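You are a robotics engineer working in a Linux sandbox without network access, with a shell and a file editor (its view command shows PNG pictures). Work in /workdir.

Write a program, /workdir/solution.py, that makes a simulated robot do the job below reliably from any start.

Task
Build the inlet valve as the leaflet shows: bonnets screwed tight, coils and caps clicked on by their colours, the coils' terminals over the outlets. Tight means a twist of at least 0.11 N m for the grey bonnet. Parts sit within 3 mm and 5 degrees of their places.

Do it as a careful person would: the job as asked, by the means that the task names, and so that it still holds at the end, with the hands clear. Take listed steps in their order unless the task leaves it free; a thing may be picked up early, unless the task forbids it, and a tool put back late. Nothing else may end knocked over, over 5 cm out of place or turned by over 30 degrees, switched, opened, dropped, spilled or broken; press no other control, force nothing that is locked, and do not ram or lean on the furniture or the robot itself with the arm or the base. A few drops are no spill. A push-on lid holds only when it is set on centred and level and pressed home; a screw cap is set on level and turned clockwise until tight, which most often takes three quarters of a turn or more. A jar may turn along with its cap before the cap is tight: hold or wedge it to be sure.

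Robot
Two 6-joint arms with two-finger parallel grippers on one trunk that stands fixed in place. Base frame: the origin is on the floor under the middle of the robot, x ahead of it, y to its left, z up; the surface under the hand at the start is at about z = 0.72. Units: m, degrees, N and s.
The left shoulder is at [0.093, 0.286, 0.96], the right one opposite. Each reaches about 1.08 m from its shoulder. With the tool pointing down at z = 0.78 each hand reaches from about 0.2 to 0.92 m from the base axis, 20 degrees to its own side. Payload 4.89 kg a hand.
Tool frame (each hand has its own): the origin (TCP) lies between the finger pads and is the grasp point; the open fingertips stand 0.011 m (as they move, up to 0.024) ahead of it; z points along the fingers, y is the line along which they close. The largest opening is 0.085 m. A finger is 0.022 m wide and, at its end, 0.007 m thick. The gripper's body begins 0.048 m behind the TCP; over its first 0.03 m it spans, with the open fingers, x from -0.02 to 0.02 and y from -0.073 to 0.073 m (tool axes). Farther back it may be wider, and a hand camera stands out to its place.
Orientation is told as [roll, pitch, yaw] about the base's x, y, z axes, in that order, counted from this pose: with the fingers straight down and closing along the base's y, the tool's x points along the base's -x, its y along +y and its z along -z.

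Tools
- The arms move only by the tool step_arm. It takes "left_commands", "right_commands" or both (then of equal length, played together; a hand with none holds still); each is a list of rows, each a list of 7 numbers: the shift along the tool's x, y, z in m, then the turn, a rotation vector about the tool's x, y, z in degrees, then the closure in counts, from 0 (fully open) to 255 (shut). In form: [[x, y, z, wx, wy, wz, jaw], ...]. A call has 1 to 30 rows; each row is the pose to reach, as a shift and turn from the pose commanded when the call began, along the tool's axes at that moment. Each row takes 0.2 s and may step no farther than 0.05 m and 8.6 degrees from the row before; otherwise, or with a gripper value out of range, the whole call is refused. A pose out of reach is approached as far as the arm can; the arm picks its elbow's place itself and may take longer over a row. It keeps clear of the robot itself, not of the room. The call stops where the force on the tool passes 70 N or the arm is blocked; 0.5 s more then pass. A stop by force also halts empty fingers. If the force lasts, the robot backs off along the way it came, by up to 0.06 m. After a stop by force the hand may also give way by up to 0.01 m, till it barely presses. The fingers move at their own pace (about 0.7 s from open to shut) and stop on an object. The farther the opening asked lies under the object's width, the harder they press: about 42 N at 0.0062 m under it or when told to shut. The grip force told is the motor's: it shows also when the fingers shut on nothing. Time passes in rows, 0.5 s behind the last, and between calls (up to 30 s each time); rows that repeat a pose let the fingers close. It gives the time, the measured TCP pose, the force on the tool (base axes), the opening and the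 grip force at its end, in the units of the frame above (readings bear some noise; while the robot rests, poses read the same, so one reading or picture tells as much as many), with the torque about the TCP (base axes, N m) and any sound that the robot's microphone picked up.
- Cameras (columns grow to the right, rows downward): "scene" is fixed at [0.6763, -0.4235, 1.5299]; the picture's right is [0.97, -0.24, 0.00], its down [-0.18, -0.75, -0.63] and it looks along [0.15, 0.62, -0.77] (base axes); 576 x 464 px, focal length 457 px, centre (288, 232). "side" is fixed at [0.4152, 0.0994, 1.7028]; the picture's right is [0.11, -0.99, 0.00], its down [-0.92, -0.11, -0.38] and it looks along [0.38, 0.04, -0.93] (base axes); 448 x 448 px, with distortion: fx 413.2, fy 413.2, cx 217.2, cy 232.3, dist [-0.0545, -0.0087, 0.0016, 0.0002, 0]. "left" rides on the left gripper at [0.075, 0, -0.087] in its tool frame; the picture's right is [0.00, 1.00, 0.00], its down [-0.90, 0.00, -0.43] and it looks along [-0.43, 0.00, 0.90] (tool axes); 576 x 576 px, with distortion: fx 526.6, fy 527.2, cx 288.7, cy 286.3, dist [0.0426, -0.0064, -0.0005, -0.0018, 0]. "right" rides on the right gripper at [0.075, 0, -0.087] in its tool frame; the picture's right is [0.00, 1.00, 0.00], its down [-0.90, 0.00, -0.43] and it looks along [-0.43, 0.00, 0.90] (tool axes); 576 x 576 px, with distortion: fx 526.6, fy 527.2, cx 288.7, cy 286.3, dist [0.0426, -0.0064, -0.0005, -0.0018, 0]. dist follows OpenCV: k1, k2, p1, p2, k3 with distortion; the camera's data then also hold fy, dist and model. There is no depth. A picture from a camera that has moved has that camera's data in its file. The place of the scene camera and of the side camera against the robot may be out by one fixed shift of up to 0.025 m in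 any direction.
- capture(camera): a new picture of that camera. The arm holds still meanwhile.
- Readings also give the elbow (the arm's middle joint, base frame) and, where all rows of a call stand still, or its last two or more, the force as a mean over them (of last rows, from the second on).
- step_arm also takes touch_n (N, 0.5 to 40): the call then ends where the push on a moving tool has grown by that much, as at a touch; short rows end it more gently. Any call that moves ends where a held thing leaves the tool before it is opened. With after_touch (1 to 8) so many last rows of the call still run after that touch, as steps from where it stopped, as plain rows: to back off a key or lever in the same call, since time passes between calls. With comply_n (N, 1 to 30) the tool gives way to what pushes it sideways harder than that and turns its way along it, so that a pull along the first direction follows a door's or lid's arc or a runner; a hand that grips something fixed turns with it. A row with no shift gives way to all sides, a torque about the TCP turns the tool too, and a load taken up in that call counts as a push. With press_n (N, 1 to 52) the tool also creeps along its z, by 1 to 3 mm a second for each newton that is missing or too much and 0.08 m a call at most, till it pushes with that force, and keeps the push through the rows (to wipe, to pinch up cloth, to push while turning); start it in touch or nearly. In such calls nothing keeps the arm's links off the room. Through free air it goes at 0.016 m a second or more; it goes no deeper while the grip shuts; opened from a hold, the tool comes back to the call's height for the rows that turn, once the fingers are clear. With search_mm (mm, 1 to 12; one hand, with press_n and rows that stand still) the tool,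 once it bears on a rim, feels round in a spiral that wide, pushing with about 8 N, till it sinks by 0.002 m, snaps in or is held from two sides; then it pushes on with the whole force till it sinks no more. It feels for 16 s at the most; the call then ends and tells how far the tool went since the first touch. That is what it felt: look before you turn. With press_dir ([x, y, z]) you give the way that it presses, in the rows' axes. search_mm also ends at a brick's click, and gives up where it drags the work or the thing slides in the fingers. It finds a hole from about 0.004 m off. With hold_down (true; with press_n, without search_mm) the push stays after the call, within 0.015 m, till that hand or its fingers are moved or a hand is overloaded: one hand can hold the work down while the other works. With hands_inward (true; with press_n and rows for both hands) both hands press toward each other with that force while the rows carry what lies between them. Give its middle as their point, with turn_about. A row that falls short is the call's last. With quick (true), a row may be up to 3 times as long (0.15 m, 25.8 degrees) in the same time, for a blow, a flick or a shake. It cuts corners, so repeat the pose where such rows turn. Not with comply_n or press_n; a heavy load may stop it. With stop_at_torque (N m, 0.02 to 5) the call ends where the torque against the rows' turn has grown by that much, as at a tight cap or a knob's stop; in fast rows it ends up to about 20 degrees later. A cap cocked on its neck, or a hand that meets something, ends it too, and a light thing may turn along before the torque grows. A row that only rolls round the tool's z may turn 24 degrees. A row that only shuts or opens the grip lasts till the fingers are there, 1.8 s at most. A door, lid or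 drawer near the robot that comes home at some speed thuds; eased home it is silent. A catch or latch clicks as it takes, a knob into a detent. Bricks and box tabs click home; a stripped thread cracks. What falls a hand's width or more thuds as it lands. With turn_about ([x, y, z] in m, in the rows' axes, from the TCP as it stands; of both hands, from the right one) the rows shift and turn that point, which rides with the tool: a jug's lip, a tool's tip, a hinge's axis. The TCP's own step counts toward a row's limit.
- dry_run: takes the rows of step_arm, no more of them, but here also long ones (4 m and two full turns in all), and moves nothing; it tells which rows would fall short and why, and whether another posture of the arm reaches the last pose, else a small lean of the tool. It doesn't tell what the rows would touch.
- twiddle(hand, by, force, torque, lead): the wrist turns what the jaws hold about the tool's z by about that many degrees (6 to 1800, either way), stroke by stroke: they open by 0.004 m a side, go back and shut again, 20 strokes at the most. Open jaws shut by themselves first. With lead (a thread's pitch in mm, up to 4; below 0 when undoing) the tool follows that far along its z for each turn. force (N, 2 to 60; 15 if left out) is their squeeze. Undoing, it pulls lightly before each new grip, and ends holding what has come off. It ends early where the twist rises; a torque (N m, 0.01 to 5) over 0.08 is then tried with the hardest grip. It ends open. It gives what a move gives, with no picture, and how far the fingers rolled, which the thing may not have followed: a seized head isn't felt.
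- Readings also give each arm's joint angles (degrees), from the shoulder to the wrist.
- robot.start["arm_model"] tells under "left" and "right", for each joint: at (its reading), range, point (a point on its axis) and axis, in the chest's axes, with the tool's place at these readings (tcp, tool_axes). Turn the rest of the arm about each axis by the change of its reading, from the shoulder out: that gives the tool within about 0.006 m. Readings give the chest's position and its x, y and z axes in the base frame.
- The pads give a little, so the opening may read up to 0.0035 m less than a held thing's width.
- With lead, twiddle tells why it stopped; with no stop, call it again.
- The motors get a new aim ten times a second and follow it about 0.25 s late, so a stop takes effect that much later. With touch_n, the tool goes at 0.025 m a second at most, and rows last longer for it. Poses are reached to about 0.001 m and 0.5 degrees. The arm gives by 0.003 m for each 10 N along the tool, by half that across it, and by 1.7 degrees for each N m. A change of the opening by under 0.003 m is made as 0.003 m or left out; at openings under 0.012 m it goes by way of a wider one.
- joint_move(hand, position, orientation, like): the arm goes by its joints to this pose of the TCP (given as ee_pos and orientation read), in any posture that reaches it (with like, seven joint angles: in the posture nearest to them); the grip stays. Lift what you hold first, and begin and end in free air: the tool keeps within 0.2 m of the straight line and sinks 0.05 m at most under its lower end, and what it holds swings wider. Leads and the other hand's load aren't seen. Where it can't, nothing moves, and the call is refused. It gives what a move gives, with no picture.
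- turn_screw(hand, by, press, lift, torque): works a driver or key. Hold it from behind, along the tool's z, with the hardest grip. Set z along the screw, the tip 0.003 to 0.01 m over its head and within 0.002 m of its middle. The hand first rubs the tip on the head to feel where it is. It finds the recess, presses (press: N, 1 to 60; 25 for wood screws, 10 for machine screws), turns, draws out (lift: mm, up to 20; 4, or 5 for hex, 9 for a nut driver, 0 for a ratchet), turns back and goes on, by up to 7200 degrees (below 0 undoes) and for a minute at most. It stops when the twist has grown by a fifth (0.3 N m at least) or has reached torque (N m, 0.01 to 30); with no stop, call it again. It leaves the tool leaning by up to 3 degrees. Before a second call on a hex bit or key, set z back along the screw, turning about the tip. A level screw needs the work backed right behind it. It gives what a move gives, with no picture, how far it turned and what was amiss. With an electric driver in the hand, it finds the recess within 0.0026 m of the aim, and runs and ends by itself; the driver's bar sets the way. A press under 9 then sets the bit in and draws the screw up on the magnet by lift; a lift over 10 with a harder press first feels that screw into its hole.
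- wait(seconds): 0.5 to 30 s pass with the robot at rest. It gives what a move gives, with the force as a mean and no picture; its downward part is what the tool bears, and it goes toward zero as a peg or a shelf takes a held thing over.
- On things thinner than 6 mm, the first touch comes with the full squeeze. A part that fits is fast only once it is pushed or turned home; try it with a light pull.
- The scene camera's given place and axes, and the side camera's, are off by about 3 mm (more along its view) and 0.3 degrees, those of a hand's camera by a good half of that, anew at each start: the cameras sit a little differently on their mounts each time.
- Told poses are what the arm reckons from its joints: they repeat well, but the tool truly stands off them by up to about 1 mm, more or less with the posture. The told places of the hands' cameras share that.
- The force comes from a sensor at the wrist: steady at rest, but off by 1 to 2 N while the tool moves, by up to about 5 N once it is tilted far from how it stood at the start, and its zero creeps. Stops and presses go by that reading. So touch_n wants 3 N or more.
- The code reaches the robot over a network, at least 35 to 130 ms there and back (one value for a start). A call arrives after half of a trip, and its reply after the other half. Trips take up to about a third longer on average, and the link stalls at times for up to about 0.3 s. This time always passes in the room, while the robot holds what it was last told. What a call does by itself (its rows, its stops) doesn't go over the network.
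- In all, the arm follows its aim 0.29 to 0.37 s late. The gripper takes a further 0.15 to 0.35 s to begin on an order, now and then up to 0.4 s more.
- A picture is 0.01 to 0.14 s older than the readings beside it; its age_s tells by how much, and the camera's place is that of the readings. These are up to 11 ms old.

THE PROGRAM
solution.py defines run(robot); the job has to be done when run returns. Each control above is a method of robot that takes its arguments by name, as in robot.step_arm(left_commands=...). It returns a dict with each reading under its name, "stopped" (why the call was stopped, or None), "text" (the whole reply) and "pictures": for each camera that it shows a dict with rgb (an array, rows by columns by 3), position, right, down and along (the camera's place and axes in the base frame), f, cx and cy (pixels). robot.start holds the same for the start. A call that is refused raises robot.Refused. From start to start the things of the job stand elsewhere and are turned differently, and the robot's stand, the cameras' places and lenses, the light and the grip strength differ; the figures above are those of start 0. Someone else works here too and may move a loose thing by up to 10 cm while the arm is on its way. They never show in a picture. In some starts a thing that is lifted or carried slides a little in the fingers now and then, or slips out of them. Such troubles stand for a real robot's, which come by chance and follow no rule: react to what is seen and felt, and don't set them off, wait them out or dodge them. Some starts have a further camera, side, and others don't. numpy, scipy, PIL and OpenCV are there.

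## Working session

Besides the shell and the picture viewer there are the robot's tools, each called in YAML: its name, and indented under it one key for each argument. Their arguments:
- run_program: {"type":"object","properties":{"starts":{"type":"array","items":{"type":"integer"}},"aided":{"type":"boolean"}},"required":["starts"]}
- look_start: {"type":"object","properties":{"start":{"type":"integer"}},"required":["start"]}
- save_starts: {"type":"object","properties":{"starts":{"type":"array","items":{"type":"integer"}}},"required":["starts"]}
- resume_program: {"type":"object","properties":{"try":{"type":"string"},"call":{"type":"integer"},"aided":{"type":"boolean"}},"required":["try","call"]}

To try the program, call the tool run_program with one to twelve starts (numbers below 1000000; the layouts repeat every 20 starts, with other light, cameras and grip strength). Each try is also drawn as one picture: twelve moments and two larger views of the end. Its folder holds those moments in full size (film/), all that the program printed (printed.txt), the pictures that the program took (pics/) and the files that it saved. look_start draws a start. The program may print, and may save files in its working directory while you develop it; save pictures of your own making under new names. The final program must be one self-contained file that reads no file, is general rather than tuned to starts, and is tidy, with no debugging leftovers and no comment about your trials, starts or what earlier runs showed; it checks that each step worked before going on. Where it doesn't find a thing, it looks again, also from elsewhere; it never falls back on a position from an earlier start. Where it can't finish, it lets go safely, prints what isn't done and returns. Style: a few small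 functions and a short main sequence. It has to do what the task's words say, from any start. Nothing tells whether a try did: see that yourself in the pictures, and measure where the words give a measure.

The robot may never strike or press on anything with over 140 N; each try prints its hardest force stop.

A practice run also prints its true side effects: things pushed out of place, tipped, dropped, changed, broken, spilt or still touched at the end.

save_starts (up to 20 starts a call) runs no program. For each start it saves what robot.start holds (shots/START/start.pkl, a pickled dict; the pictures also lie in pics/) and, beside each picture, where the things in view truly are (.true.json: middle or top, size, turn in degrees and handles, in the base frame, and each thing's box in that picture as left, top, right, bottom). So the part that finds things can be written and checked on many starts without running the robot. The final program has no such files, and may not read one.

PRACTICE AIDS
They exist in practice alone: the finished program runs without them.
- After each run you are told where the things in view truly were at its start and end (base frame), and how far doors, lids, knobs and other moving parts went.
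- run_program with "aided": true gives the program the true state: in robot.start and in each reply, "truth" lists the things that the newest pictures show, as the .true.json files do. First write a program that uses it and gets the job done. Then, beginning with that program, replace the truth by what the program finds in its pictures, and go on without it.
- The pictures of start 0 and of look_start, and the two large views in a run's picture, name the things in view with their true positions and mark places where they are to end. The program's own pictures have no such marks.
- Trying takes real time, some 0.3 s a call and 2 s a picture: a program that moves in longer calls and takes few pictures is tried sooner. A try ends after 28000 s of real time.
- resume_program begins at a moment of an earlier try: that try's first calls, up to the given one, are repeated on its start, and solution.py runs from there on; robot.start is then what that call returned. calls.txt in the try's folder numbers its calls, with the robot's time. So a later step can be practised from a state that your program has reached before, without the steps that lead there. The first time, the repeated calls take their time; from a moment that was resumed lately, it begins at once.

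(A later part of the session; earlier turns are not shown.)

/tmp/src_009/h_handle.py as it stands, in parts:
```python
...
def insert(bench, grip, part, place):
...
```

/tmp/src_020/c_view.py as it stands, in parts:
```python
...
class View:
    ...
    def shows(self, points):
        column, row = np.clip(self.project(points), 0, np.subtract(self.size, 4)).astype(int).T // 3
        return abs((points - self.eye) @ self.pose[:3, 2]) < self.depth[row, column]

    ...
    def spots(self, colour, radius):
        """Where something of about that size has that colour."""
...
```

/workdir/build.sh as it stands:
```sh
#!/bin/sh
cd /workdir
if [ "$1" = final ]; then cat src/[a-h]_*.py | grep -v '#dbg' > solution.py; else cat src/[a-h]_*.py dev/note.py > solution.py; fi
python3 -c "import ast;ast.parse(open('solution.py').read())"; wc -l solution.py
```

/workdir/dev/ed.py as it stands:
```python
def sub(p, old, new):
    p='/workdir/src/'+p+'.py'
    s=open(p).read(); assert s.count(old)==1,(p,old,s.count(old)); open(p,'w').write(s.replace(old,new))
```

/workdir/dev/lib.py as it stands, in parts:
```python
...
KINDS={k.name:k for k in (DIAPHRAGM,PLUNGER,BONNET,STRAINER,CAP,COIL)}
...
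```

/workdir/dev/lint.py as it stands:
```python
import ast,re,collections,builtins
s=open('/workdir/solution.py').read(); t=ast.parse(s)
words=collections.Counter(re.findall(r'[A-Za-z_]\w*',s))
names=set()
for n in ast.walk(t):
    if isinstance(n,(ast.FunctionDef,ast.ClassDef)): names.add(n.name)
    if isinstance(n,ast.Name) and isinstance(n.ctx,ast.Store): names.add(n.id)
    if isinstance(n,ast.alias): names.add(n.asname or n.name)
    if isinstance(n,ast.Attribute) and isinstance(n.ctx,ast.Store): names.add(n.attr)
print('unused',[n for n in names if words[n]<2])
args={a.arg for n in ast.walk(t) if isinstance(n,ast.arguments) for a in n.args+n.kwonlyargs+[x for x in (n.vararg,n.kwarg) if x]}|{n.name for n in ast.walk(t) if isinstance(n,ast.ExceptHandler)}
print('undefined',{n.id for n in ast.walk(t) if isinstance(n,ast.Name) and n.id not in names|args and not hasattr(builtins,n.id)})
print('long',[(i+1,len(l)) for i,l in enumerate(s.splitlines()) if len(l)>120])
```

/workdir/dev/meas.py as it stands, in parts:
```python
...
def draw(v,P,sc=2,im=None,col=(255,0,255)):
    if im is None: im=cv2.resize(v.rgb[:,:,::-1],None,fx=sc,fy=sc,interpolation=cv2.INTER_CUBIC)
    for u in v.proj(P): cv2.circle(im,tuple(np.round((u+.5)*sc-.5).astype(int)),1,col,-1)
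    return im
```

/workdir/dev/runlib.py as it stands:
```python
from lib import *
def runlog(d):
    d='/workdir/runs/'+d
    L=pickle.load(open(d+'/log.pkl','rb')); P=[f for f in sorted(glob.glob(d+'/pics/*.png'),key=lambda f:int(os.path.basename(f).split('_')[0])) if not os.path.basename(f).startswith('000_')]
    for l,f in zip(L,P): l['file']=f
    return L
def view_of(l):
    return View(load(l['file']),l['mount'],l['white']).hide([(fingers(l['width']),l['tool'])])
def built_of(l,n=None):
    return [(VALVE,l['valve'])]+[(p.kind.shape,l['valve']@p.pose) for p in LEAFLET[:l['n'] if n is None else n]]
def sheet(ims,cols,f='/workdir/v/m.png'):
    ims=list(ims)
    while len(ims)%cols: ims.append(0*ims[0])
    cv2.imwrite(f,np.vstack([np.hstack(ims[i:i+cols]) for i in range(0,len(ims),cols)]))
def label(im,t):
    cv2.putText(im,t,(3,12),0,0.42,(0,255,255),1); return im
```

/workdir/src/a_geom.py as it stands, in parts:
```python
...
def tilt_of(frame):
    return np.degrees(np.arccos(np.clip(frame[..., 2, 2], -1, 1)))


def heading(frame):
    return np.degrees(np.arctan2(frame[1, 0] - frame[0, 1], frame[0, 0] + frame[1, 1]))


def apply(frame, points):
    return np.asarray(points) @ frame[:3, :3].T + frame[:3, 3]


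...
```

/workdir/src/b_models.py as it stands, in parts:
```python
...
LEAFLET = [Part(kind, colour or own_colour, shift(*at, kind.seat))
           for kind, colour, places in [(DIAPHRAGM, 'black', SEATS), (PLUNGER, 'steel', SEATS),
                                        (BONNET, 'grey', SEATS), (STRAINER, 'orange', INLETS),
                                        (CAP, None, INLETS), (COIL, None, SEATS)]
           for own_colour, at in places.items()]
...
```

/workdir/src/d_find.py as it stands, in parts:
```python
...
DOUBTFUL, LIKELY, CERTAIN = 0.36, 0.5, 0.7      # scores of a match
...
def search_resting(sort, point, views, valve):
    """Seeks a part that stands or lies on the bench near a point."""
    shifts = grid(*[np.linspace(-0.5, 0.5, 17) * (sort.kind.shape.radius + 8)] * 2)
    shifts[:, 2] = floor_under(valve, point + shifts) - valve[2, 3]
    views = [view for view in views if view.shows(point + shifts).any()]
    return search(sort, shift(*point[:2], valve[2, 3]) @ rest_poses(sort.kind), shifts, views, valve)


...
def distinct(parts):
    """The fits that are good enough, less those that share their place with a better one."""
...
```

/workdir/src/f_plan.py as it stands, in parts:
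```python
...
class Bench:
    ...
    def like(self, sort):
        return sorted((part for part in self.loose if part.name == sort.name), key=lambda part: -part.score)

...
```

run_program:
  starts: [102,103,107,109,111,112,114,117]
  aided: true

```text
start 102: the program ran to its end; ended at 1142 s after 390 calls; force stops 0; side effects: valve coil0 was dropped, not set down; valve coil2 was dropped, not set down; picture: runs/024_start102/film.png
truly, at the start (base frame, m): black diaphragm middle [0.703, 0.163, 0.73], turned -90.0 degrees; steel plunger middle [0.705, 0.03, 0.735], turned 60.0 degrees; black diaphragm middle [0.821, 0.28, 0.737], turned -81.0 degrees; steel plunger middle [0.777, 0.369, 0.735], turned -155.0 degrees; black diaphragm middle [0.784, 0.232, 0.737], turned -84.0 degrees; steel plunger middle [0.847, 0.365, 0.735], turned -43.0 degrees; orange inlet strainer middle [0.67, -0.055, 0.733], turned 64.0 degrees; orange inlet strainer middle [0.801, -0.278, 0.741], turned -164.0 degrees; grey bonnet middle [0.942, 0.077, 0.742], turned -40.0 degrees; red coil middle [0.891, -0.282, 0.741], turned -90.0 degrees; grey bonnet middle [0.888, 0.212, 0.754], turned -90.0 degrees; yellow coil middle [0.949, -0.12, 0.741], turned 140.0 degrees; grey bonnet middle [0.916, 0.287, 0.742], turned 149.0 degrees; blue coil middle [0.891, -0.212, 0.741], turned -90.0 degrees; red inlet cap middle [0.806, -0.217, 0.742], turned 154.0 degrees; blue inlet cap middle [0.696, -0.194, 0.736], turned 91.0 degrees
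truly, at the end (base frame, m): black diaphragm middle [0.703, 0.163, 0.73], turned -90.0 degrees; steel plunger middle [0.705, 0.03, 0.735], turned 60.0 degrees; black diaphragm middle [0.821, 0.28, 0.737], turned -81.0 degrees; steel plunger middle [0.777, 0.369, 0.735], turned -155.0 degrees; black diaphragm middle [0.784, 0.232, 0.737], turned -84.0 degrees; steel plunger middle [0.847, 0.365, 0.735], turned -43.0 degrees; orange inlet strainer middle [0.67, -0.055, 0.733], turned 64.0 degrees; orange inlet strainer middle [0.801, -0.278, 0.741], turned -164.0 degrees; grey bonnet middle [0.942, 0.077, 0.742], turned -40.0 degrees; red coil middle [0.833, -0.001, 0.769], turned 21.0 degrees; grey bonnet middle [0.888, 0.212, 0.754], turned -90.0 degrees; yellow coil middle [0.951, -0.118, 0.741], turned 145.0 degrees; grey bonnet middle [0.916, 0.287, 0.742], turned 149.0 degrees; blue coil middle [0.624, 0.035, 0.733], turned -124.0 degrees; red inlet cap middle [0.806, -0.217, 0.742], turned 154.0 degrees; blue inlet cap middle [0.696, -0.194, 0.736], turned 91.0 degrees

start 103: the program ran to its end; ended at 1588 s after 566 calls; force stops 0; side effects: none; picture: runs/024_start103/film.png
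truly, at the start (base frame, m): black diaphragm middle [0.767, 0.182, 0.737], turned -100.0 degrees; steel plunger middle [0.658, 0.171, 0.735], turned 23.0 degrees; black diaphragm middle [0.735, 0.242, 0.737], turned -99.0 degrees; steel plunger middle [0.838, 0.357, 0.743], turned -120.0 degrees; black diaphragm middle [0.612, 0.32, 0.729], turned -173.0 degrees; steel plunger middle [0.778, 0.469, 0.735], turned 35.0 degrees; orange inlet strainer middle [0.842, -0.23, 0.741], turned -97.0 degrees; orange inlet strainer middle [0.77, -0.177, 0.741], turned -35.0 degrees; grey bonnet middle [0.956, 0.19, 0.742], turned 154.0 degrees; red coil middle [0.891, -0.232, 0.741], turned -90.0 degrees; grey bonnet middle [0.888, 0.262, 0.754], turned -90.0 degrees; yellow coil middle [0.933, -0.059, 0.741], turned 28.0 degrees; grey bonnet middle [0.871, 0.435, 0.734], turned 7.0 degrees; blue coil middle [0.891, -0.162, 0.741], turned -90.0 degrees; red inlet cap middle [0.67, -0.135, 0.734], turned -102.0 degrees; blue inlet cap middle [0.668, -0.075, 0.734], turned 68.0 degrees
truly, at the end (base frame, m): black diaphragm middle [0.767, 0.182, 0.737], turned -100.0 degrees; steel plunger middle [0.658, 0.171, 0.735], turned 23.0 degrees; black diaphragm middle [0.735, 0.242, 0.737], turned -99.0 degrees; steel plunger middle [0.838, 0.357, 0.743], turned -120.0 degrees; black diaphragm middle [0.612, 0.32, 0.729], turned -173.0 degrees; steel plunger middle [0.778, 0.469, 0.735], turned 35.0 degrees; orange inlet strainer middle [0.842, -0.23, 0.741], turned -97.0 degrees; orange inlet strainer middle [0.77, -0.177, 0.741], turned -35.0 degrees; grey bonnet middle [0.956, 0.19, 0.742], turned 154.0 degrees; red coil middle [0.735, 0.004, 0.75], turned 148.0 degrees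; grey bonnet middle [0.888, 0.262, 0.754], turned -90.0 degrees; yellow coil middle [0.933, -0.059, 0.741], turned 28.0 degrees; grey bonnet middle [0.871, 0.435, 0.734], turned 7.0 degrees; blue coil middle [0.816, -0.09, 0.747], turned 21.0 degrees; red inlet cap middle [0.67, -0.135, 0.734], turned -102.0 degrees; blue inlet cap middle [0.648, -0.105, 0.734], turned 98.0 degrees
red coil it slipped out
red coil it slipped out

start 107: the program ran to its end; ended at 1600 s after 539 calls; force stops 0; side effects: none; picture: runs/024_start107/film.png
truly, at the start (base frame, m): black diaphragm middle [0.664, 0.04, 0.729], turned -65.0 degrees; steel plunger middle [0.766, 0.12, 0.743], turned 55.0 degrees; black diaphragm middle [0.569, 0.216, 0.729], turned 16.0 degrees; steel plunger middle [0.712, 0.261, 0.735], turned 130.0 degrees; black diaphragm middle [0.745, 0.202, 0.737], turned -48.0 degrees; steel plunger middle [0.815, 0.388, 0.735], turned 88.0 degrees; orange inlet strainer middle [0.762, -0.323, 0.741], turned 90.0 degrees; orange inlet strainer middle [0.679, -0.006, 0.733], turned -144.0 degrees; grey bonnet middle [0.882, 0.14, 0.754], turned -90.0 degrees; red coil middle [0.88, -0.343, 0.738], turned 72.0 degrees; grey bonnet middle [0.888, 0.212, 0.754], turned -90.0 degrees; yellow coil middle [0.937, -0.1, 0.741], turned 167.0 degrees; grey bonnet middle [0.851, 0.317, 0.742], turned 89.0 degrees; blue coil middle [0.891, -0.212, 0.741], turned -90.0 degrees; red inlet cap middle [0.808, -0.321, 0.742], turned -142.0 degrees; blue inlet cap middle [0.741, -0.164, 0.742], turned -5.0 degrees
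truly, at the end (base frame, m): black diaphragm middle [0.68, 0.051, 0.729], turned -91.0 degrees; steel plunger middle [0.766, 0.12, 0.743], turned 55.0 degrees; black diaphragm middle [0.569, 0.216, 0.729], turned 16.0 degrees; steel plunger middle [0.712, 0.261, 0.735], turned 130.0 degrees; black diaphragm middle [0.745, 0.202, 0.737], turned -48.0 degrees; steel plunger middle [0.815, 0.388, 0.735], turned 88.0 degrees; orange inlet strainer middle [0.762, -0.323, 0.741], turned 90.0 degrees; orange inlet strainer middle [0.709, 0.036, 0.734], turned 152.0 degrees; grey bonnet middle [0.882, 0.14, 0.754], turned -90.0 degrees; red coil middle [0.658, -0.002, 0.744], turned -123.0 degrees; grey bonnet middle [0.888, 0.212, 0.754], turned -90.0 degrees; yellow coil middle [0.937, -0.1, 0.741], turned 167.0 degrees; grey bonnet middle [0.852, 0.317, 0.742], turned 89.0 degrees; blue coil middle [0.633, -0.171, 0.733], turned -110.0 degrees; red inlet cap middle [0.808, -0.321, 0.742], turned -142.0 degrees; blue inlet cap middle [0.741, -0.164, 0.742], turned -5.0 degrees
red coil there is no way to take it
red coil there is no way to take it

start 109: the program ran to its end; ended at 1263 s after 460 calls; force stops 0; side effects: none; picture: runs/024_start109/film.png
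truly, at the start (base frame, m): black diaphragm middle [0.662, 0.08, 0.737], turned 37.0 degrees; steel plunger middle [0.714, 0.108, 0.743], turned -90.0 degrees; black diaphragm middle [0.746, 0.249, 0.737], turned 70.0 degrees; steel plunger middle [0.626, 0.286, 0.735], turned -159.0 degrees; black diaphragm middle [0.803, 0.211, 0.737], turned 73.0 degrees; steel plunger middle [0.669, 0.255, 0.743], turned -153.0 degrees; orange inlet strainer middle [0.557, -0.243, 0.733], turned -69.0 degrees; orange inlet strainer middle [0.572, -0.178, 0.733], turned 171.0 degrees; grey bonnet middle [0.871, 0.135, 0.742], turned 110.0 degrees; red coil middle [0.791, -0.332, 0.741], turned -90.0 degrees; grey bonnet middle [0.788, 0.162, 0.754], turned -90.0 degrees; yellow coil middle [0.857, -0.111, 0.741], turned 57.0 degrees; grey bonnet middle [0.728, 0.351, 0.734], turned -170.0 degrees; blue coil middle [0.823, -0.269, 0.741], turned 103.0 degrees; red inlet cap middle [0.695, -0.316, 0.742], turned 116.0 degrees; blue inlet cap middle [0.678, -0.199, 0.742], turned -124.0 degrees
truly, at the end (base frame, m): black diaphragm middle [0.662, 0.08, 0.737], turned 37.0 degrees; steel plunger middle [0.714, 0.108, 0.743], turned -90.0 degrees; black diaphragm middle [0.746, 0.249, 0.737], turned 70.0 degrees; steel plunger middle [0.626, 0.286, 0.735], turned -159.0 degrees; black diaphragm middle [0.803, 0.211, 0.737], turned 73.0 degrees; steel plunger middle [0.669, 0.255, 0.743], turned -153.0 degrees; orange inlet strainer middle [0.557, -0.243, 0.733], turned -69.0 degrees; orange inlet strainer middle [0.572, -0.208, 0.729], turned 8.0 degrees; grey bonnet middle [0.871, 0.135, 0.742], turned 110.0 degrees; red coil middle [0.511, -0.053, 0.739], turned -82.0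 degrees; grey bonnet middle [0.788, 0.162, 0.754], turned -90.0 degrees; yellow coil middle [0.857, -0.111, 0.741], turned 57.0 degrees; grey bonnet middle [0.728, 0.351, 0.734], turned -170.0 degrees; blue coil middle [0.577, 0.001, 0.733], turned -178.0 degrees; red inlet cap middle [0.695, -0.316, 0.742], turned 116.0 degrees; blue inlet cap middle [0.678, -0.199, 0.742], turned -124.0 degrees

start 111: the program ran to its end; ended at 1347 s after 486 calls; force stops 0; side effects: valve coil0 was dropped, not set down; valve coil2 was dropped, not set down; picture: runs/024_start111/film.png
truly, at the start (base frame, m): black diaphragm middle [0.714, 0.107, 0.734], turned -104.0 degrees; steel plunger middle [0.664, 0.095, 0.735], turned -64.0 degrees; black diaphragm middle [0.773, 0.258, 0.737], turned 91.0 degrees; steel plunger middle [0.663, 0.142, 0.735], turned -173.0 degrees; black diaphragm middle [0.846, 0.342, 0.729], turned 29.0 degrees; steel plunger middle [0.74, 0.159, 0.743], turned -132.0 degrees; orange inlet strainer middle [0.82, -0.376, 0.741], turned -128.0 degrees; orange inlet strainer middle [0.904, -0.408, 0.733], turned -57.0 degrees; grey bonnet middle [0.945, 0.088, 0.742], turned -118.0 degrees; red coil middle [0.891, -0.332, 0.741], turned -90.0 degrees; grey bonnet middle [0.888, 0.162, 0.754], turned -90.0 degrees; yellow coil middle [0.924, -0.075, 0.741], turned -97.0 degrees; grey bonnet middle [0.781, 0.327, 0.734], turned 29.0 degrees; blue coil middle [0.891, -0.262, 0.741], turned -90.0 degrees; red inlet cap middle [0.794, -0.302, 0.742], turned 58.0 degrees; blue inlet cap middle [0.706, -0.209, 0.738], turned 29.0 degrees
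truly, at the end (base frame, m): black diaphragm middle [0.714, 0.107, 0.734], turned -104.0 degrees; steel plunger middle [0.664, 0.095, 0.735], turned -64.0 degrees; black diaphragm middle [0.773, 0.258, 0.737], turned 91.0 degrees; steel plunger middle [0.663, 0.142, 0.735], turned -173.0 degrees; black diaphragm middle [0.846, 0.342, 0.729], turned 29.0 degrees; steel plunger middle [0.74, 0.159, 0.743], turned -132.0 degrees; orange inlet strainer middle [0.82, -0.376, 0.741], turned -128.0 degrees; orange inlet strainer middle [0.904, -0.408, 0.733], turned -57.0 degrees; grey bonnet middle [0.945, 0.088, 0.742], turned -118.0 degrees; red coil middle [0.681, -0.027, 0.733], turned -135.0 degrees; grey bonnet middle [0.888, 0.162, 0.754], turned -90.0 degrees; yellow coil middle [0.924, -0.075, 0.741], turned -97.0 degrees; grey bonnet middle [0.781, 0.327, 0.734], turned 29.0 degrees; blue coil middle [0.85, -0.209, 0.741], turned -98.0 degrees; red inlet cap middle [0.794, -0.302, 0.742], turned 58.0 degrees; blue inlet cap middle [0.706, -0.209, 0.738], turned 29.0 degrees
red coil it has moved

start 112: the program ran to its end; ended at 1737 s after 594 calls; force stops 0; side effects: none; picture: runs/024_start112/film.png
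truly, at the start (base frame, m): black diaphragm middle [0.663, 0.153, 0.733], turned 32.0 degrees; steel plunger middle [0.606, 0.034, 0.735], turned -5.0 degrees; black diaphragm middle [0.715, 0.371, 0.729], turned 63.0 degrees; steel plunger middle [0.66, 0.201, 0.735], turned 160.0 degrees; black diaphragm middle [0.676, 0.274, 0.737], turned -36.0 degrees; steel plunger middle [0.525, 0.271, 0.735], turned -95.0 degrees; orange inlet strainer middle [0.785, -0.318, 0.741], turned -175.0 degrees; orange inlet strainer middle [0.647, -0.141, 0.729], turned -92.0 degrees; grey bonnet middle [0.899, 0.12, 0.742], turned 53.0 degrees; red coil middle [0.841, -0.282, 0.741], turned -90.0 degrees; grey bonnet middle [0.838, 0.212, 0.754], turned -90.0 degrees; yellow coil middle [0.87, -0.088, 0.741], turned -170.0 degrees; grey bonnet middle [0.839, 0.359, 0.734], turned -106.0 degrees; blue coil middle [0.841, -0.212, 0.741], turned -90.0 degrees; red inlet cap middle [0.714, -0.259, 0.742], turned -177.0 degrees; blue inlet cap middle [0.611, -0.134, 0.734], turned 91.0 degrees
truly, at the end (base frame, m): black diaphragm middle [0.663, 0.153, 0.733], turned 32.0 degrees; steel plunger middle [0.606, 0.034, 0.735], turned -5.0 degrees; black diaphragm middle [0.715, 0.371, 0.729], turned 63.0 degrees; steel plunger middle [0.66, 0.201, 0.735], turned 160.0 degrees; black diaphragm middle [0.676, 0.274, 0.737], turned -36.0 degrees; steel plunger middle [0.525, 0.271, 0.735], turned -95.0 degrees; orange inlet strainer middle [0.785, -0.318, 0.741], turned -175.0 degrees; orange inlet strainer middle [0.653, -0.183, 0.729], turned 83.0 degrees; grey bonnet middle [0.899, 0.12, 0.742], turned 53.0 degrees; red coil middle [0.805, -0.072, 0.744], turned 89.0 degrees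; grey bonnet middle [0.838, 0.212, 0.754], turned -90.0 degrees; yellow coil middle [0.87, -0.088, 0.741], turned -170.0 degrees; grey bonnet middle [0.839, 0.359, 0.734], turned -106.0 degrees; blue coil middle [0.61, 0.117, 0.733], turned 170.0 degrees; red inlet cap middle [0.714, -0.259, 0.742], turned -177.0 degrees; blue inlet cap middle [0.599, -0.148, 0.734], turned 82.0 degrees
blue coil none is at hand
blue coil none is at hand
blue coil none is at hand

start 114: the program ran to its end; ended at 1775 s after 626 calls; force stops 0; side effects: none; picture: runs/024_start114/film.png
truly, at the start (base frame, m): black diaphragm middle [0.69, 0.183, 0.729], turned -32.0 degrees; steel plunger middle [0.764, 0.241, 0.743], turned -134.0 degrees; black diaphragm middle [0.848, 0.369, 0.737], turned 142.0 degrees; steel plunger middle [0.612, 0.302, 0.735], turned 2.0 degrees; black diaphragm middle [0.687, 0.449, 0.729], turned 68.0 degrees; steel plunger middle [0.744, 0.347, 0.743], turned -70.0 degrees; orange inlet strainer middle [0.674, 0.037, 0.733], turned 76.0 degrees; orange inlet strainer middle [0.567, -0.083, 0.733], turned -52.0 degrees; grey bonnet middle [0.939, 0.236, 0.742], turned -3.0 degrees; red coil middle [0.891, -0.182, 0.741], turned -90.0 degrees; grey bonnet middle [0.888, 0.312, 0.754], turned -90.0 degrees; yellow coil middle [0.941, 0.057, 0.741], turned 155.0 degrees; grey bonnet middle [0.853, 0.444, 0.738], turned -144.0 degrees; blue coil middle [0.935, -0.114, 0.741], turned -161.0 degrees; red inlet cap middle [0.767, -0.159, 0.742], turned -171.0 degrees; blue inlet cap middle [0.706, -0.055, 0.738], turned 133.0 degrees
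truly, at the end (base frame, m): black diaphragm middle [0.694, 0.185, 0.729], turned -23.0 degrees; steel plunger middle [0.764, 0.241, 0.743], turned -134.0 degrees; black diaphragm middle [0.848, 0.369, 0.737], turned 142.0 degrees; steel plunger middle [0.612, 0.302, 0.735], turned 2.0 degrees; black diaphragm middle [0.687, 0.449, 0.729], turned 68.0 degrees; steel plunger middle [0.744, 0.347, 0.743], turned -70.0 degrees; orange inlet strainer middle [0.684, -0.014, 0.734], turned 87.0 degrees; orange inlet strainer middle [0.567, -0.083, 0.733], turned -52.0 degrees; grey bonnet middle [0.939, 0.236, 0.742], turned -3.0 degrees; red coil middle [0.655, 0.211, 0.733], turned -80.0 degrees; grey bonnet middle [0.888, 0.312, 0.754], turned -90.0 degrees; yellow coil middle [0.941, 0.057, 0.741], turned 155.0 degrees; grey bonnet middle [0.853, 0.444, 0.738], turned -144.0 degrees; blue coil middle [0.661, 0.131, 0.733], turned -149.0 degrees; red inlet cap middle [0.767, -0.159, 0.742], turned -171.0 degrees; blue inlet cap middle [0.648, -0.273, 0.734], turned -157.0 degrees
red coil it has moved
red coil the jaws missed it

start 117: the program ran to its end; ended at 1379 s after 476 calls; force stops 0; side effects: none; picture: runs/024_start117/film.png
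truly, at the start (base frame, m): black diaphragm middle [0.618, 0.139, 0.729], turned -151.0 degrees; steel plunger middle [0.663, 0.196, 0.735], turned 10.0 degrees; black diaphragm middle [0.778, 0.431, 0.729], turned 100.0 degrees; steel plunger middle [0.678, 0.286, 0.743], turned -171.0 degrees; black diaphragm middle [0.655, 0.413, 0.729], turned 167.0 degrees; steel plunger middle [0.614, 0.285, 0.735], turned 150.0 degrees; orange inlet strainer middle [0.627, -0.178, 0.733], turned 144.0 degrees; orange inlet strainer middle [0.594, -0.271, 0.733], turned -71.0 degrees; grey bonnet middle [0.885, 0.066, 0.742], turned 54.0 degrees; red coil middle [0.817, -0.259, 0.741], turned -52.0 degrees; grey bonnet middle [0.838, 0.262, 0.754], turned -90.0 degrees; yellow coil middle [0.902, -0.072, 0.741], turned 41.0 degrees; grey bonnet middle [0.832, 0.334, 0.754], turned -90.0 degrees; blue coil middle [0.841, -0.162, 0.741], turned -90.0 degrees; red inlet cap middle [0.611, -0.082, 0.734], turned -110.0 degrees; blue inlet cap middle [0.725, -0.085, 0.742], turned 174.0 degrees
truly, at the end (base frame, m): black diaphragm middle [0.618, 0.139, 0.729], turned -151.0 degrees; steel plunger middle [0.663, 0.196, 0.735], turned 10.0 degrees; black diaphragm middle [0.778, 0.431, 0.729], turned 100.0 degrees; steel plunger middle [0.678, 0.286, 0.743], turned -171.0 degrees; black diaphragm middle [0.655, 0.413, 0.729], turned 167.0 degrees; steel plunger middle [0.614, 0.285, 0.735], turned 150.0 degrees; orange inlet strainer middle [0.62, -0.24, 0.734], turned 143.0 degrees; orange inlet strainer middle [0.594, -0.271, 0.733], turned -71.0 degrees; grey bonnet middle [0.885, 0.066, 0.742], turned 54.0 degrees; red coil middle [0.601, 0.036, 0.733], turned -95.0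 degrees; grey bonnet middle [0.838, 0.262, 0.754], turned -90.0 degrees; yellow coil middle [0.902, -0.072, 0.741], turned 41.0 degrees; grey bonnet middle [0.832, 0.334, 0.754], turned -90.0 degrees; blue coil middle [0.638, -0.145, 0.733], turned -17.0 degrees; red inlet cap middle [0.613, -0.185, 0.734], turned -90.0 degrees; blue inlet cap middle [0.725, -0.085, 0.742], turned 174.0 degrees
red coil it slipped out
```

```bash
cd /workdir; for f in runs/024_*/notes.txt; do grep -A5 " w 34 " $f | grep -v pregrasp | sed -e 's/^[a-z]* coil [0-9.]* //' | cut -c1-125 | awk -v f=${f:14:3} '/ w 34 /{printf "\n%s %s", f, $0; k=0; next} k<3{printf " |%s", substr($0,1,58); k++}'; done | sed -e 's/to \[[^]]*\]//; s/False t [0-9.]*//' | tr -s ' '; echo; grep -n OFF runs/024_*/notes.txt | cut -c10-170
```

```text
102 [ 932.47 -171.18 742.63] tilt 179.41 right w 34 lean 54.73 55.00 180.00 | grip 34.10 34 38.2 [-1.2 -0.3 1.4] [ 0.42 -0.74 -0.28] |DROP blue coil [ 19.7 -117.65 137.8 ] |survey ['bonn 0.68 t105 ', 'plun 0.66 t0 ', 'plun 0.63 t0 
103 [675.33 2.49 739.04] tilt 89.89 left w 34 lean 39.89 50.00 0.00 | grip 33.90 34 38.1 [ 0. -1. -0.4] [-0.14 -0.31 -0.53] | down [ 0.51 0.24 -0.08] [-0.3 -2.2 -0.4] | close ['0.87 t0 true [0. 0.1 0.3] tilt 0/0']
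107 [ 859.6 -251.61 741.7 ] tilt 0.00 right w 34 lean 0.00 0.00 0.00 | grip 33.80 34 40.8 [-1.2 0.5 -0.1] [ 0.32 -0.17 -0.09] | down [-0.01 0.13 -0.62] [-0.4 0.2 0.4] | close ['0.88 t0 true [ 0.2 -0.8 1. ] tilt 0/0']
107 [ 898.46 -232.24 747.15] tilt 89.82 right w 34 lean 34.82 55.00 0.00 | grip 33.80 34 38.5 [-1. 1.4 -1. ] [0.3 1.09 0.39] | down [-0.18 -0.17 -0.09] [-0.3 -3.8 -0.2] | close ['0.89 t0 true [ 0.1 -0.9 1. ] tilt 0/0']
109 [ 777.07 -225.61 742.1 ] tilt 0.00 right w 34 lean 0.00 0.00 0.00 | grip 34.00 34 39.2 [-0.7 0. 0.6] [-0.23 -0.49 0.13] | down [-0.26 -0.32 -0.11] [-0.7 0. -0.3] | close ['0.87 t0 true [ 0.1 -0.2 0.7] tilt 0/0']
109 [ 776.01 -181.52 747.6 ] tilt 90.11 left w 34 lean 35.11 55.00 0.00 | grip 34.00 34 39.4 [-0.8 3.1 -0.7] [-0.88 -0.16 -0. ] | down [ 0.21 -0.02 0.05] [ 0.7 -1.6 0.9] | close ['0.89 t0 true [ 0.4 -0.1 0.7] tilt 0/0']
109 [ 602.22 -169.67 742.73] tilt 90.45 left w 34 lean 42.64 50.00 0.00 | grip 34.00 34 36.7 [-2.7 3.5 0.5] [-0.45 0.37 0.36] | down [0.04 0. 0.45] [-0.4 -1.6 1.4] | close ['0.90 t0 true [ 0.5 -0.4 0.7] tilt 0/0']
111 [ 884.32 -328.73 746.29] tilt 90.34 right w 34 lean 35.34 55.00 0.00 | grip 34.00 34 40.4 [-1.5 -1.3 -2.3] [-0.35 0.87 -0.21] | down [ 0.36 -0.49 -0.17] [-0.1 -2.4 -4.7] | close ['0.88 t0 true [-0.3 0.2 0.3] tilt 0/0']
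111 [ 614.08 -195.95 738.57] tilt 89.84 right w 34 lean 44.84 45.00 0.00 | grip 34.00 34 39.9 [-0.3 1.8 5. ] [-0.01 -0.01 -0.43] | down [ 0.32 -0.08 -0.26] [-0.8 -2. -3.6] | close ['0.88 t0 true [-0.2 -0.2 0.3] tilt 0/0']
112 [ 847.98 -212.01 741.7 ] tilt 0.00 right w 34 lean 0.00 0.00 0.00 | grip 33.80 34 46.2 [-0.1 0.3 0.2] [ 0.36 0.54 -0.19] | down [-0.03 0.31 -0.13] [0.4 0.6 0.7] | close ['0.91 t0 true [0. 0. 1.] tilt 0/0']
112 [ 627.59 -124.11 734. ] tilt 0.00 right w 34 lean 0.00 0.00 0.00 | grip 33.80 34 46.3 [-1.4 -0.3 2.3] [-0.09 -0.72 -0.09] | down [-0.08 0.21 0.07] [-1.2 1. 2.6] | close ['0.91 t0 true [-0.2 -0.4 1. ] tilt 0/0']
114 [ 950.35 -168.55 741.18] tilt 0.00 right w 34 lean 20.00 20.00 0.00 | grip 40.00 34 47.8 [ 0.1 -0.1 -0.3] [ 0.17 0.14 -0.33] |MISHAP red coil the jaws missed it |survey ['plun 0.69 t0 ', 'bonn 0.68 t116 ', 'plun 0.66 t0 
114 [ 952.61 -168.04 741.23] tilt 0.00 right w 34 lean 25.00 25.00 0.00 | grip 34.00 34 40.4 [ 0.3 0. -0.5] [-0.32 0.82 0.01] | down [ 0.46 0.24 -0.1 ] [ 0.6 0.6 -0.2] | close ['0.88 t0 true [ 0.6 -0.9 0.7] tilt 0/0']
114 [631.2 -46.47 738.88] tilt 89.69 right w 34 lean 34.69 55.00 0.00 | grip 34.00 34 41.0 [-2.5 0.4 -0.6] [-0.02 -0.26 0.26] | down [ 0.01 0.35 -0.19] [1.5 2.7 0.3] | close ['0.90 t0 true [ 0.2 -1.1 0.7] tilt 0/0']
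117 [ 810.02 -109.29 741.1 ] tilt 0.00 right w 34 lean 0.00 0.00 0.00 | grip 34.00 34 38.2 [-0.7 0.3 1.9] [ 0.73 -0.79 -0.46] | down [ 0.53 -0.58 -0.3 ] [-0.2 0.3 0.2] | close ['0.89 t0 true [ 0.4 -0.1 0.4] tilt 0/0']
117 [810.33 -92.56 746.53] tilt 90.01 right w 34 lean 45.01 45.00 0.00 | grip 34.00 34 35.6 [-0.1 0. 1.8] [-0.45 -0.25 0.02] | down [ 0.52 0.21 -0.35] [1.3 0.6 2.5] | close ['0.89 t0 true [ 0.2 -0.5 0.4] tilt 0/0']
start111/notes.txt:27:  pregrasp [0. 0. 0.] [0.] 1.00 OFF [61.9 41.5  0. ] tilt 0/0
start114/notes.txt:8:  pregrasp [-0.73 -0.05 -0.05] [-0.03] 1.00 OFF [-52.7  12.8   0.2] tilt 0/0
```

```bash
cd /workdir; grep -B3 -A12 -m1 "MISHAP" runs/024_start107/notes.txt | cut -c1-150; echo ====; grep -B3 -A18 -m1 "MISHAP" runs/024_start112/notes.txt | cut -c1-150; echo ====; grep -B4 "MISHAP" runs/024_start114/notes.txt | cut -c1-150
```

```text
DROP blue coil [-137.33  -22.17  146.3 ]
survey ['bonn 0.70 t104 ', 'plun 0.66 t0 ', 'plun 0.62 t0 ', 'plun 0.58 t0 ', 'plun 0.40 t90 '] 17
  close ['0.75 t65 true [-0.2  0.2  0.4] tilt 65/65']
MISHAP red coil there is no way to take it
survey ['plun 0.69 t0 ', 'plun 0.63 t0 ', 'plun 0.54 t0 '] 16
  views [0.19 0.09 0.05 0.02]
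  close []
  close ['0.75 t65 true [0.1 0.2 0.2] tilt 65/65']
  close ['0.71 t65 true [-0.2  0.2 -0.1] tilt 65/65']
MISHAP red coil there is no way to take it
survey ['bonn 0.67 t104 ', 'plun 0.62 t0 ', 'plun 0.61 t0 ', 'plun 0.60 t0 ', 'plun 0.44 t91 ', 'plun 0.40 t93 '] 18
  views [0.21 0.11 0.08 0.18]
  close []
  close ['0.76 t65 true [ 0.1  0.3 -0.3] tilt 65/65']
  close ['0.76 t65 true [-0.2  0.2  0.7] tilt 65/65']
red coil 0.76 [750.81  86.92 752.38] tilt 64.68 left w 37.60 lean 54.68 10.00 to [619.8   0.4 720.1] 0.00 False t 1366.50
====
DROP red coil [ 45.89 -50.1  156.8 ]
survey ['plun 0.58 t0 ', 'plun 0.45 t90 ', 'plun 0.42 t13 ', 'plun 0.38 t0 '] 19
  close []
MISHAP blue coil none is at hand
survey ['diap 0.70 t27 ', 'plun 0.63 t0 ', 'plun 0.62 t0 ', 'plun 0.50 t0 ', 'plun 0.43 t92 '] 18
  close []
  close []
  close []
MISHAP blue coil none is at hand
survey ['plun 0.63 t0 ', 'plun 0.44 t93 '] 16
  views [0.13 0.08 0.05 0.07]
  close []
  close []
  close []
MISHAP blue coil none is at hand
survey ['plun 0.61 t0 ', 'plun 0.58 t0 '] 15
  close []
  close []
  close ['0.83 t0 true [ 0.2 -0.2  1. ] tilt 0/0']
blue coil 0.83 [ 627.59 -124.11  734.  ] tilt 0.00 right w 34 lean 0.00 0.00 to [570.29 -60.51 720.5 ] 0.00 False t 1395.20
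  pregrasp [ 0.12  0.23 -0.03] [0.88] 0.88 true [ 0.2 -0.3  1. ] tilt 0/0
  grip 33.80 34 46.3 [-1.4 -0.3  2.3] [-0.09 -0.72 -0.09]
====
survey ['plun 0.68 t0 ', 'plun 0.68 t0 ', 'plun 0.42 t87 '] 17
  close ['0.93 t0 true [ 0.1 -0.3  0.1] tilt 0/0']
red coil 0.93 [ 898.06 -181.74  741.11] tilt 0.00 right w 37.60 lean 0.00 0.00 to [620.1  -19.83 719.9 ] 0.00 False t 161.80
  pregrasp [-0.73 -0.05 -0.05] [-0.03] 1.00 OFF [-52.7  12.8   0.2] tilt 0/0
MISHAP red coil it has moved
--
  close ['0.90 t0 true [-0.1  0.6  0.1] tilt 0/0']
red coil 0.90 [ 950.35 -168.55  741.18] tilt 0.00 right w 34 lean 20.00 20.00 to [620.1  -19.83 719.9 ] 0.00 False t 388.80
  pregrasp [-0.05  0.37 -0.  ] [0.83] 1.00 true [ 0.8  0.3 -0.1] tilt 0/0
  grip 40.00 34 47.8 [ 0.1 -0.1 -0.3] [ 0.17  0.14 -0.33]
MISHAP red coil the jaws missed it
```

```bash
cd /workdir/dev; export OMP_NUM_THREADS=1 OPENBLAS_NUM_THREADS=1; cat > t41.py <<'E'
from runlib import *
L=runlog('024_start112'); c=np.array([620,-130,734.]); ims=[]; last=None
for l in L:
    if l['tag']=='stock' and 600<l['t']<1400:
        near=[(n,apply(p,KINDS[n.split()[1]].shape.centre).round(),round(tilt_of(p)),round(s,2)) for n,p,s in l['loose'] if n.startswith('blue') or norm(p[:3,3]-c)<70]
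        if str(near)!=last: print(l['t'],l['side'],*[' '.join(map(str,n)) for n in near],sep=' | '); last=str(near)
        v=view_of(l)
        if v.shows(c[None])[0] and len(ims)<12: ims.append(label(draw(v,[(KINDS[n.split()[1]].shape,p) for n,p,s in l['loose']],1.5,(c,130)),f"{l['t']} {l['side']}"))
sheet(ims,4)
E
python3 t41.py
```

```text
606.3 | right | blue cap [ 599. -147.  734.] 0 0.8 | blue coil [ 628. -124.  734.] 0 0.72
624.4 | right | blue cap [ 599. -147.  734.] 0 0.81 | blue coil [ 628. -124.  734.] 0 0.73
701.9 | right | blue cap [ 599. -147.  734.] 0 0.81
716.8 | right | blue cap [ 599. -147.  734.] 0 0.82 | blue coil [ 627. -124.  734.] 0 0.71
780.5 | left | blue cap [ 599. -147.  734.] 0 0.82 | blue coil [ 627. -124.  734.] 0 0.71 | steel plunger [ 647. -112.  735.] 0 0.5
858.4 | right | blue cap [ 599. -147.  734.] 0 0.82 | blue coil [ 627. -124.  734.] 0 0.71
935.2 | right | blue cap [ 599. -147.  734.] 0 0.82
947.6 | right | blue cap [ 599. -147.  734.] 0 0.81
1080.1 | right | blue cap [ 599. -147.  734.] 0 0.81 | steel plunger [ 631. -142.  723.] 98 0.48
1131.0 | right | blue coil [ 628. -124.  734.] 0 0.85 | blue cap [ 599. -147.  734.] 0 0.81
1166.1 | right | blue cap [ 599. -147.  734.] 0 0.81
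1182.8 | right | blue cap [ 599. -147.  734.] 0 0.82
1308.9 | right | blue cap [ 599. -147.  734.] 0 0.82 | steel plunger [ 628. -148.  722.] 85 0.41
1351.6 | right | blue cap [ 599. -147.  734.] 0 0.82 | blue coil [ 628. -124.  734.] 0 0.81
1389.8 | right | blue coil [ 628. -124.  734.] 0 0.83 | blue cap [ 599. -147.  734.] 0 0.82 | steel plunger [ 620. -148.  736.] 0 0.38
```

View /workdir/v/m.png

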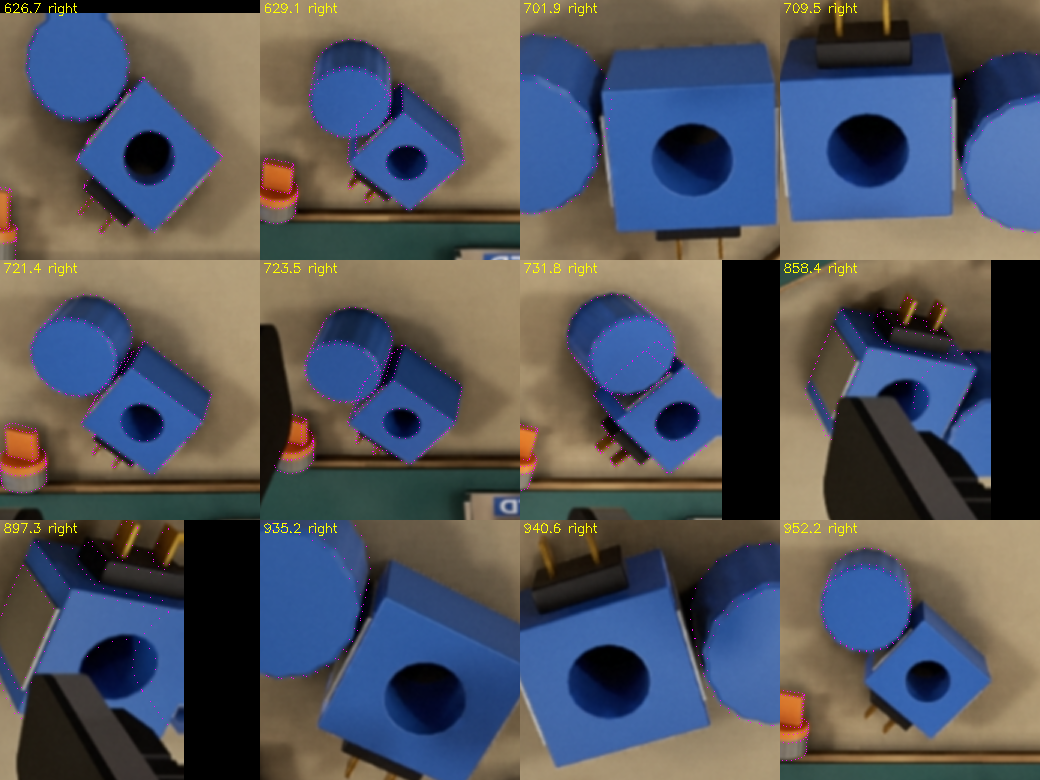

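```bash
cd /workdir; export OMP_NUM_THREADS=1 OPENBLAS_NUM_THREADS=1; python3 - <<'E'
import sys; sys.path.insert(0,'dev')
from ed import sub
sub('g_look','''    """The part as near pictures show it, or None if it is not there."""
    arm =''','''    """The part as near pictures show it, or None if it is not there."""
    def there():
        return next((found for found in bench.like(part)
                     if found.score > LIKELY and norm(found.middle - part.middle) < 25), None)

    arm =''')
sub('g_look','''        bench.loose = distinct(bench.loose + perched)
''','''        bench.loose = distinct(bench.loose + perched)
    elif not there():       # its colour may merge with a neighbour's
        bench.loose = distinct(bench.loose + search_resting(part, part.middle, views, arm.valve))
''')
sub('g_look','''    return next((found for found in bench.like(part)
                 if found.score > LIKELY and norm(found.middle - part.middle) < 25), None)


def sits''','''    return there()


def sits''')
E
cd dev; cat > t42.py <<'E'
from runlib import *
L=[l for l in runlog('024_start112') if l['tag']=='stock']; c=np.array([628,-124,734.])
for ts in ((701.9,709.5),(935.2,940.6)):
    ls=[l for l in L if l['t'] in ts]; vs=[view_of(l) for l in ls]
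    print('spots',[v.spots('blue',17).round()[:,:2].tolist() for v in vs])
    print([(p.middle,round(p.score,2),round(tilt_of(p.pose)),round(heading(p.pose))) for p in search_resting(LEAFLET[15],c,vs,ls[0]['valve'])])
E
python3 t42.py
```

```text
spots [[[600.0, -142.0]], [[604.0, -148.0]]]
[(array([ 627.65, -123.98,  734.  ]), np.float64(0.87), 0, 138)]
spots [[[599.0, -145.0]], [[602.0, -148.0]]]
[(array([ 627.48, -123.89,  734.  ]), np.float64(0.83), 0, 138)]
```

```bash
cd /workdir && ./build.sh final && python3 dev/lint.py && rm -rf dev/keep/src_025 && cp -r src dev/keep/src_025 && cp solution.py dev/keep/solution_025.py; grep -n -i -E "dbg|note\(|stress|trace\(|truth|open\(|pickle|\.log\b|trial|earlier run" solution.py; ls runs | sed 's/.*start//' | sort -n | tail -1; ls shots | sort -n | tail -1
```

```text
1309 solution.py
unused ['run']
undefined set()
long []
356:        return np.log(self.rgb + 25)
137
19
```

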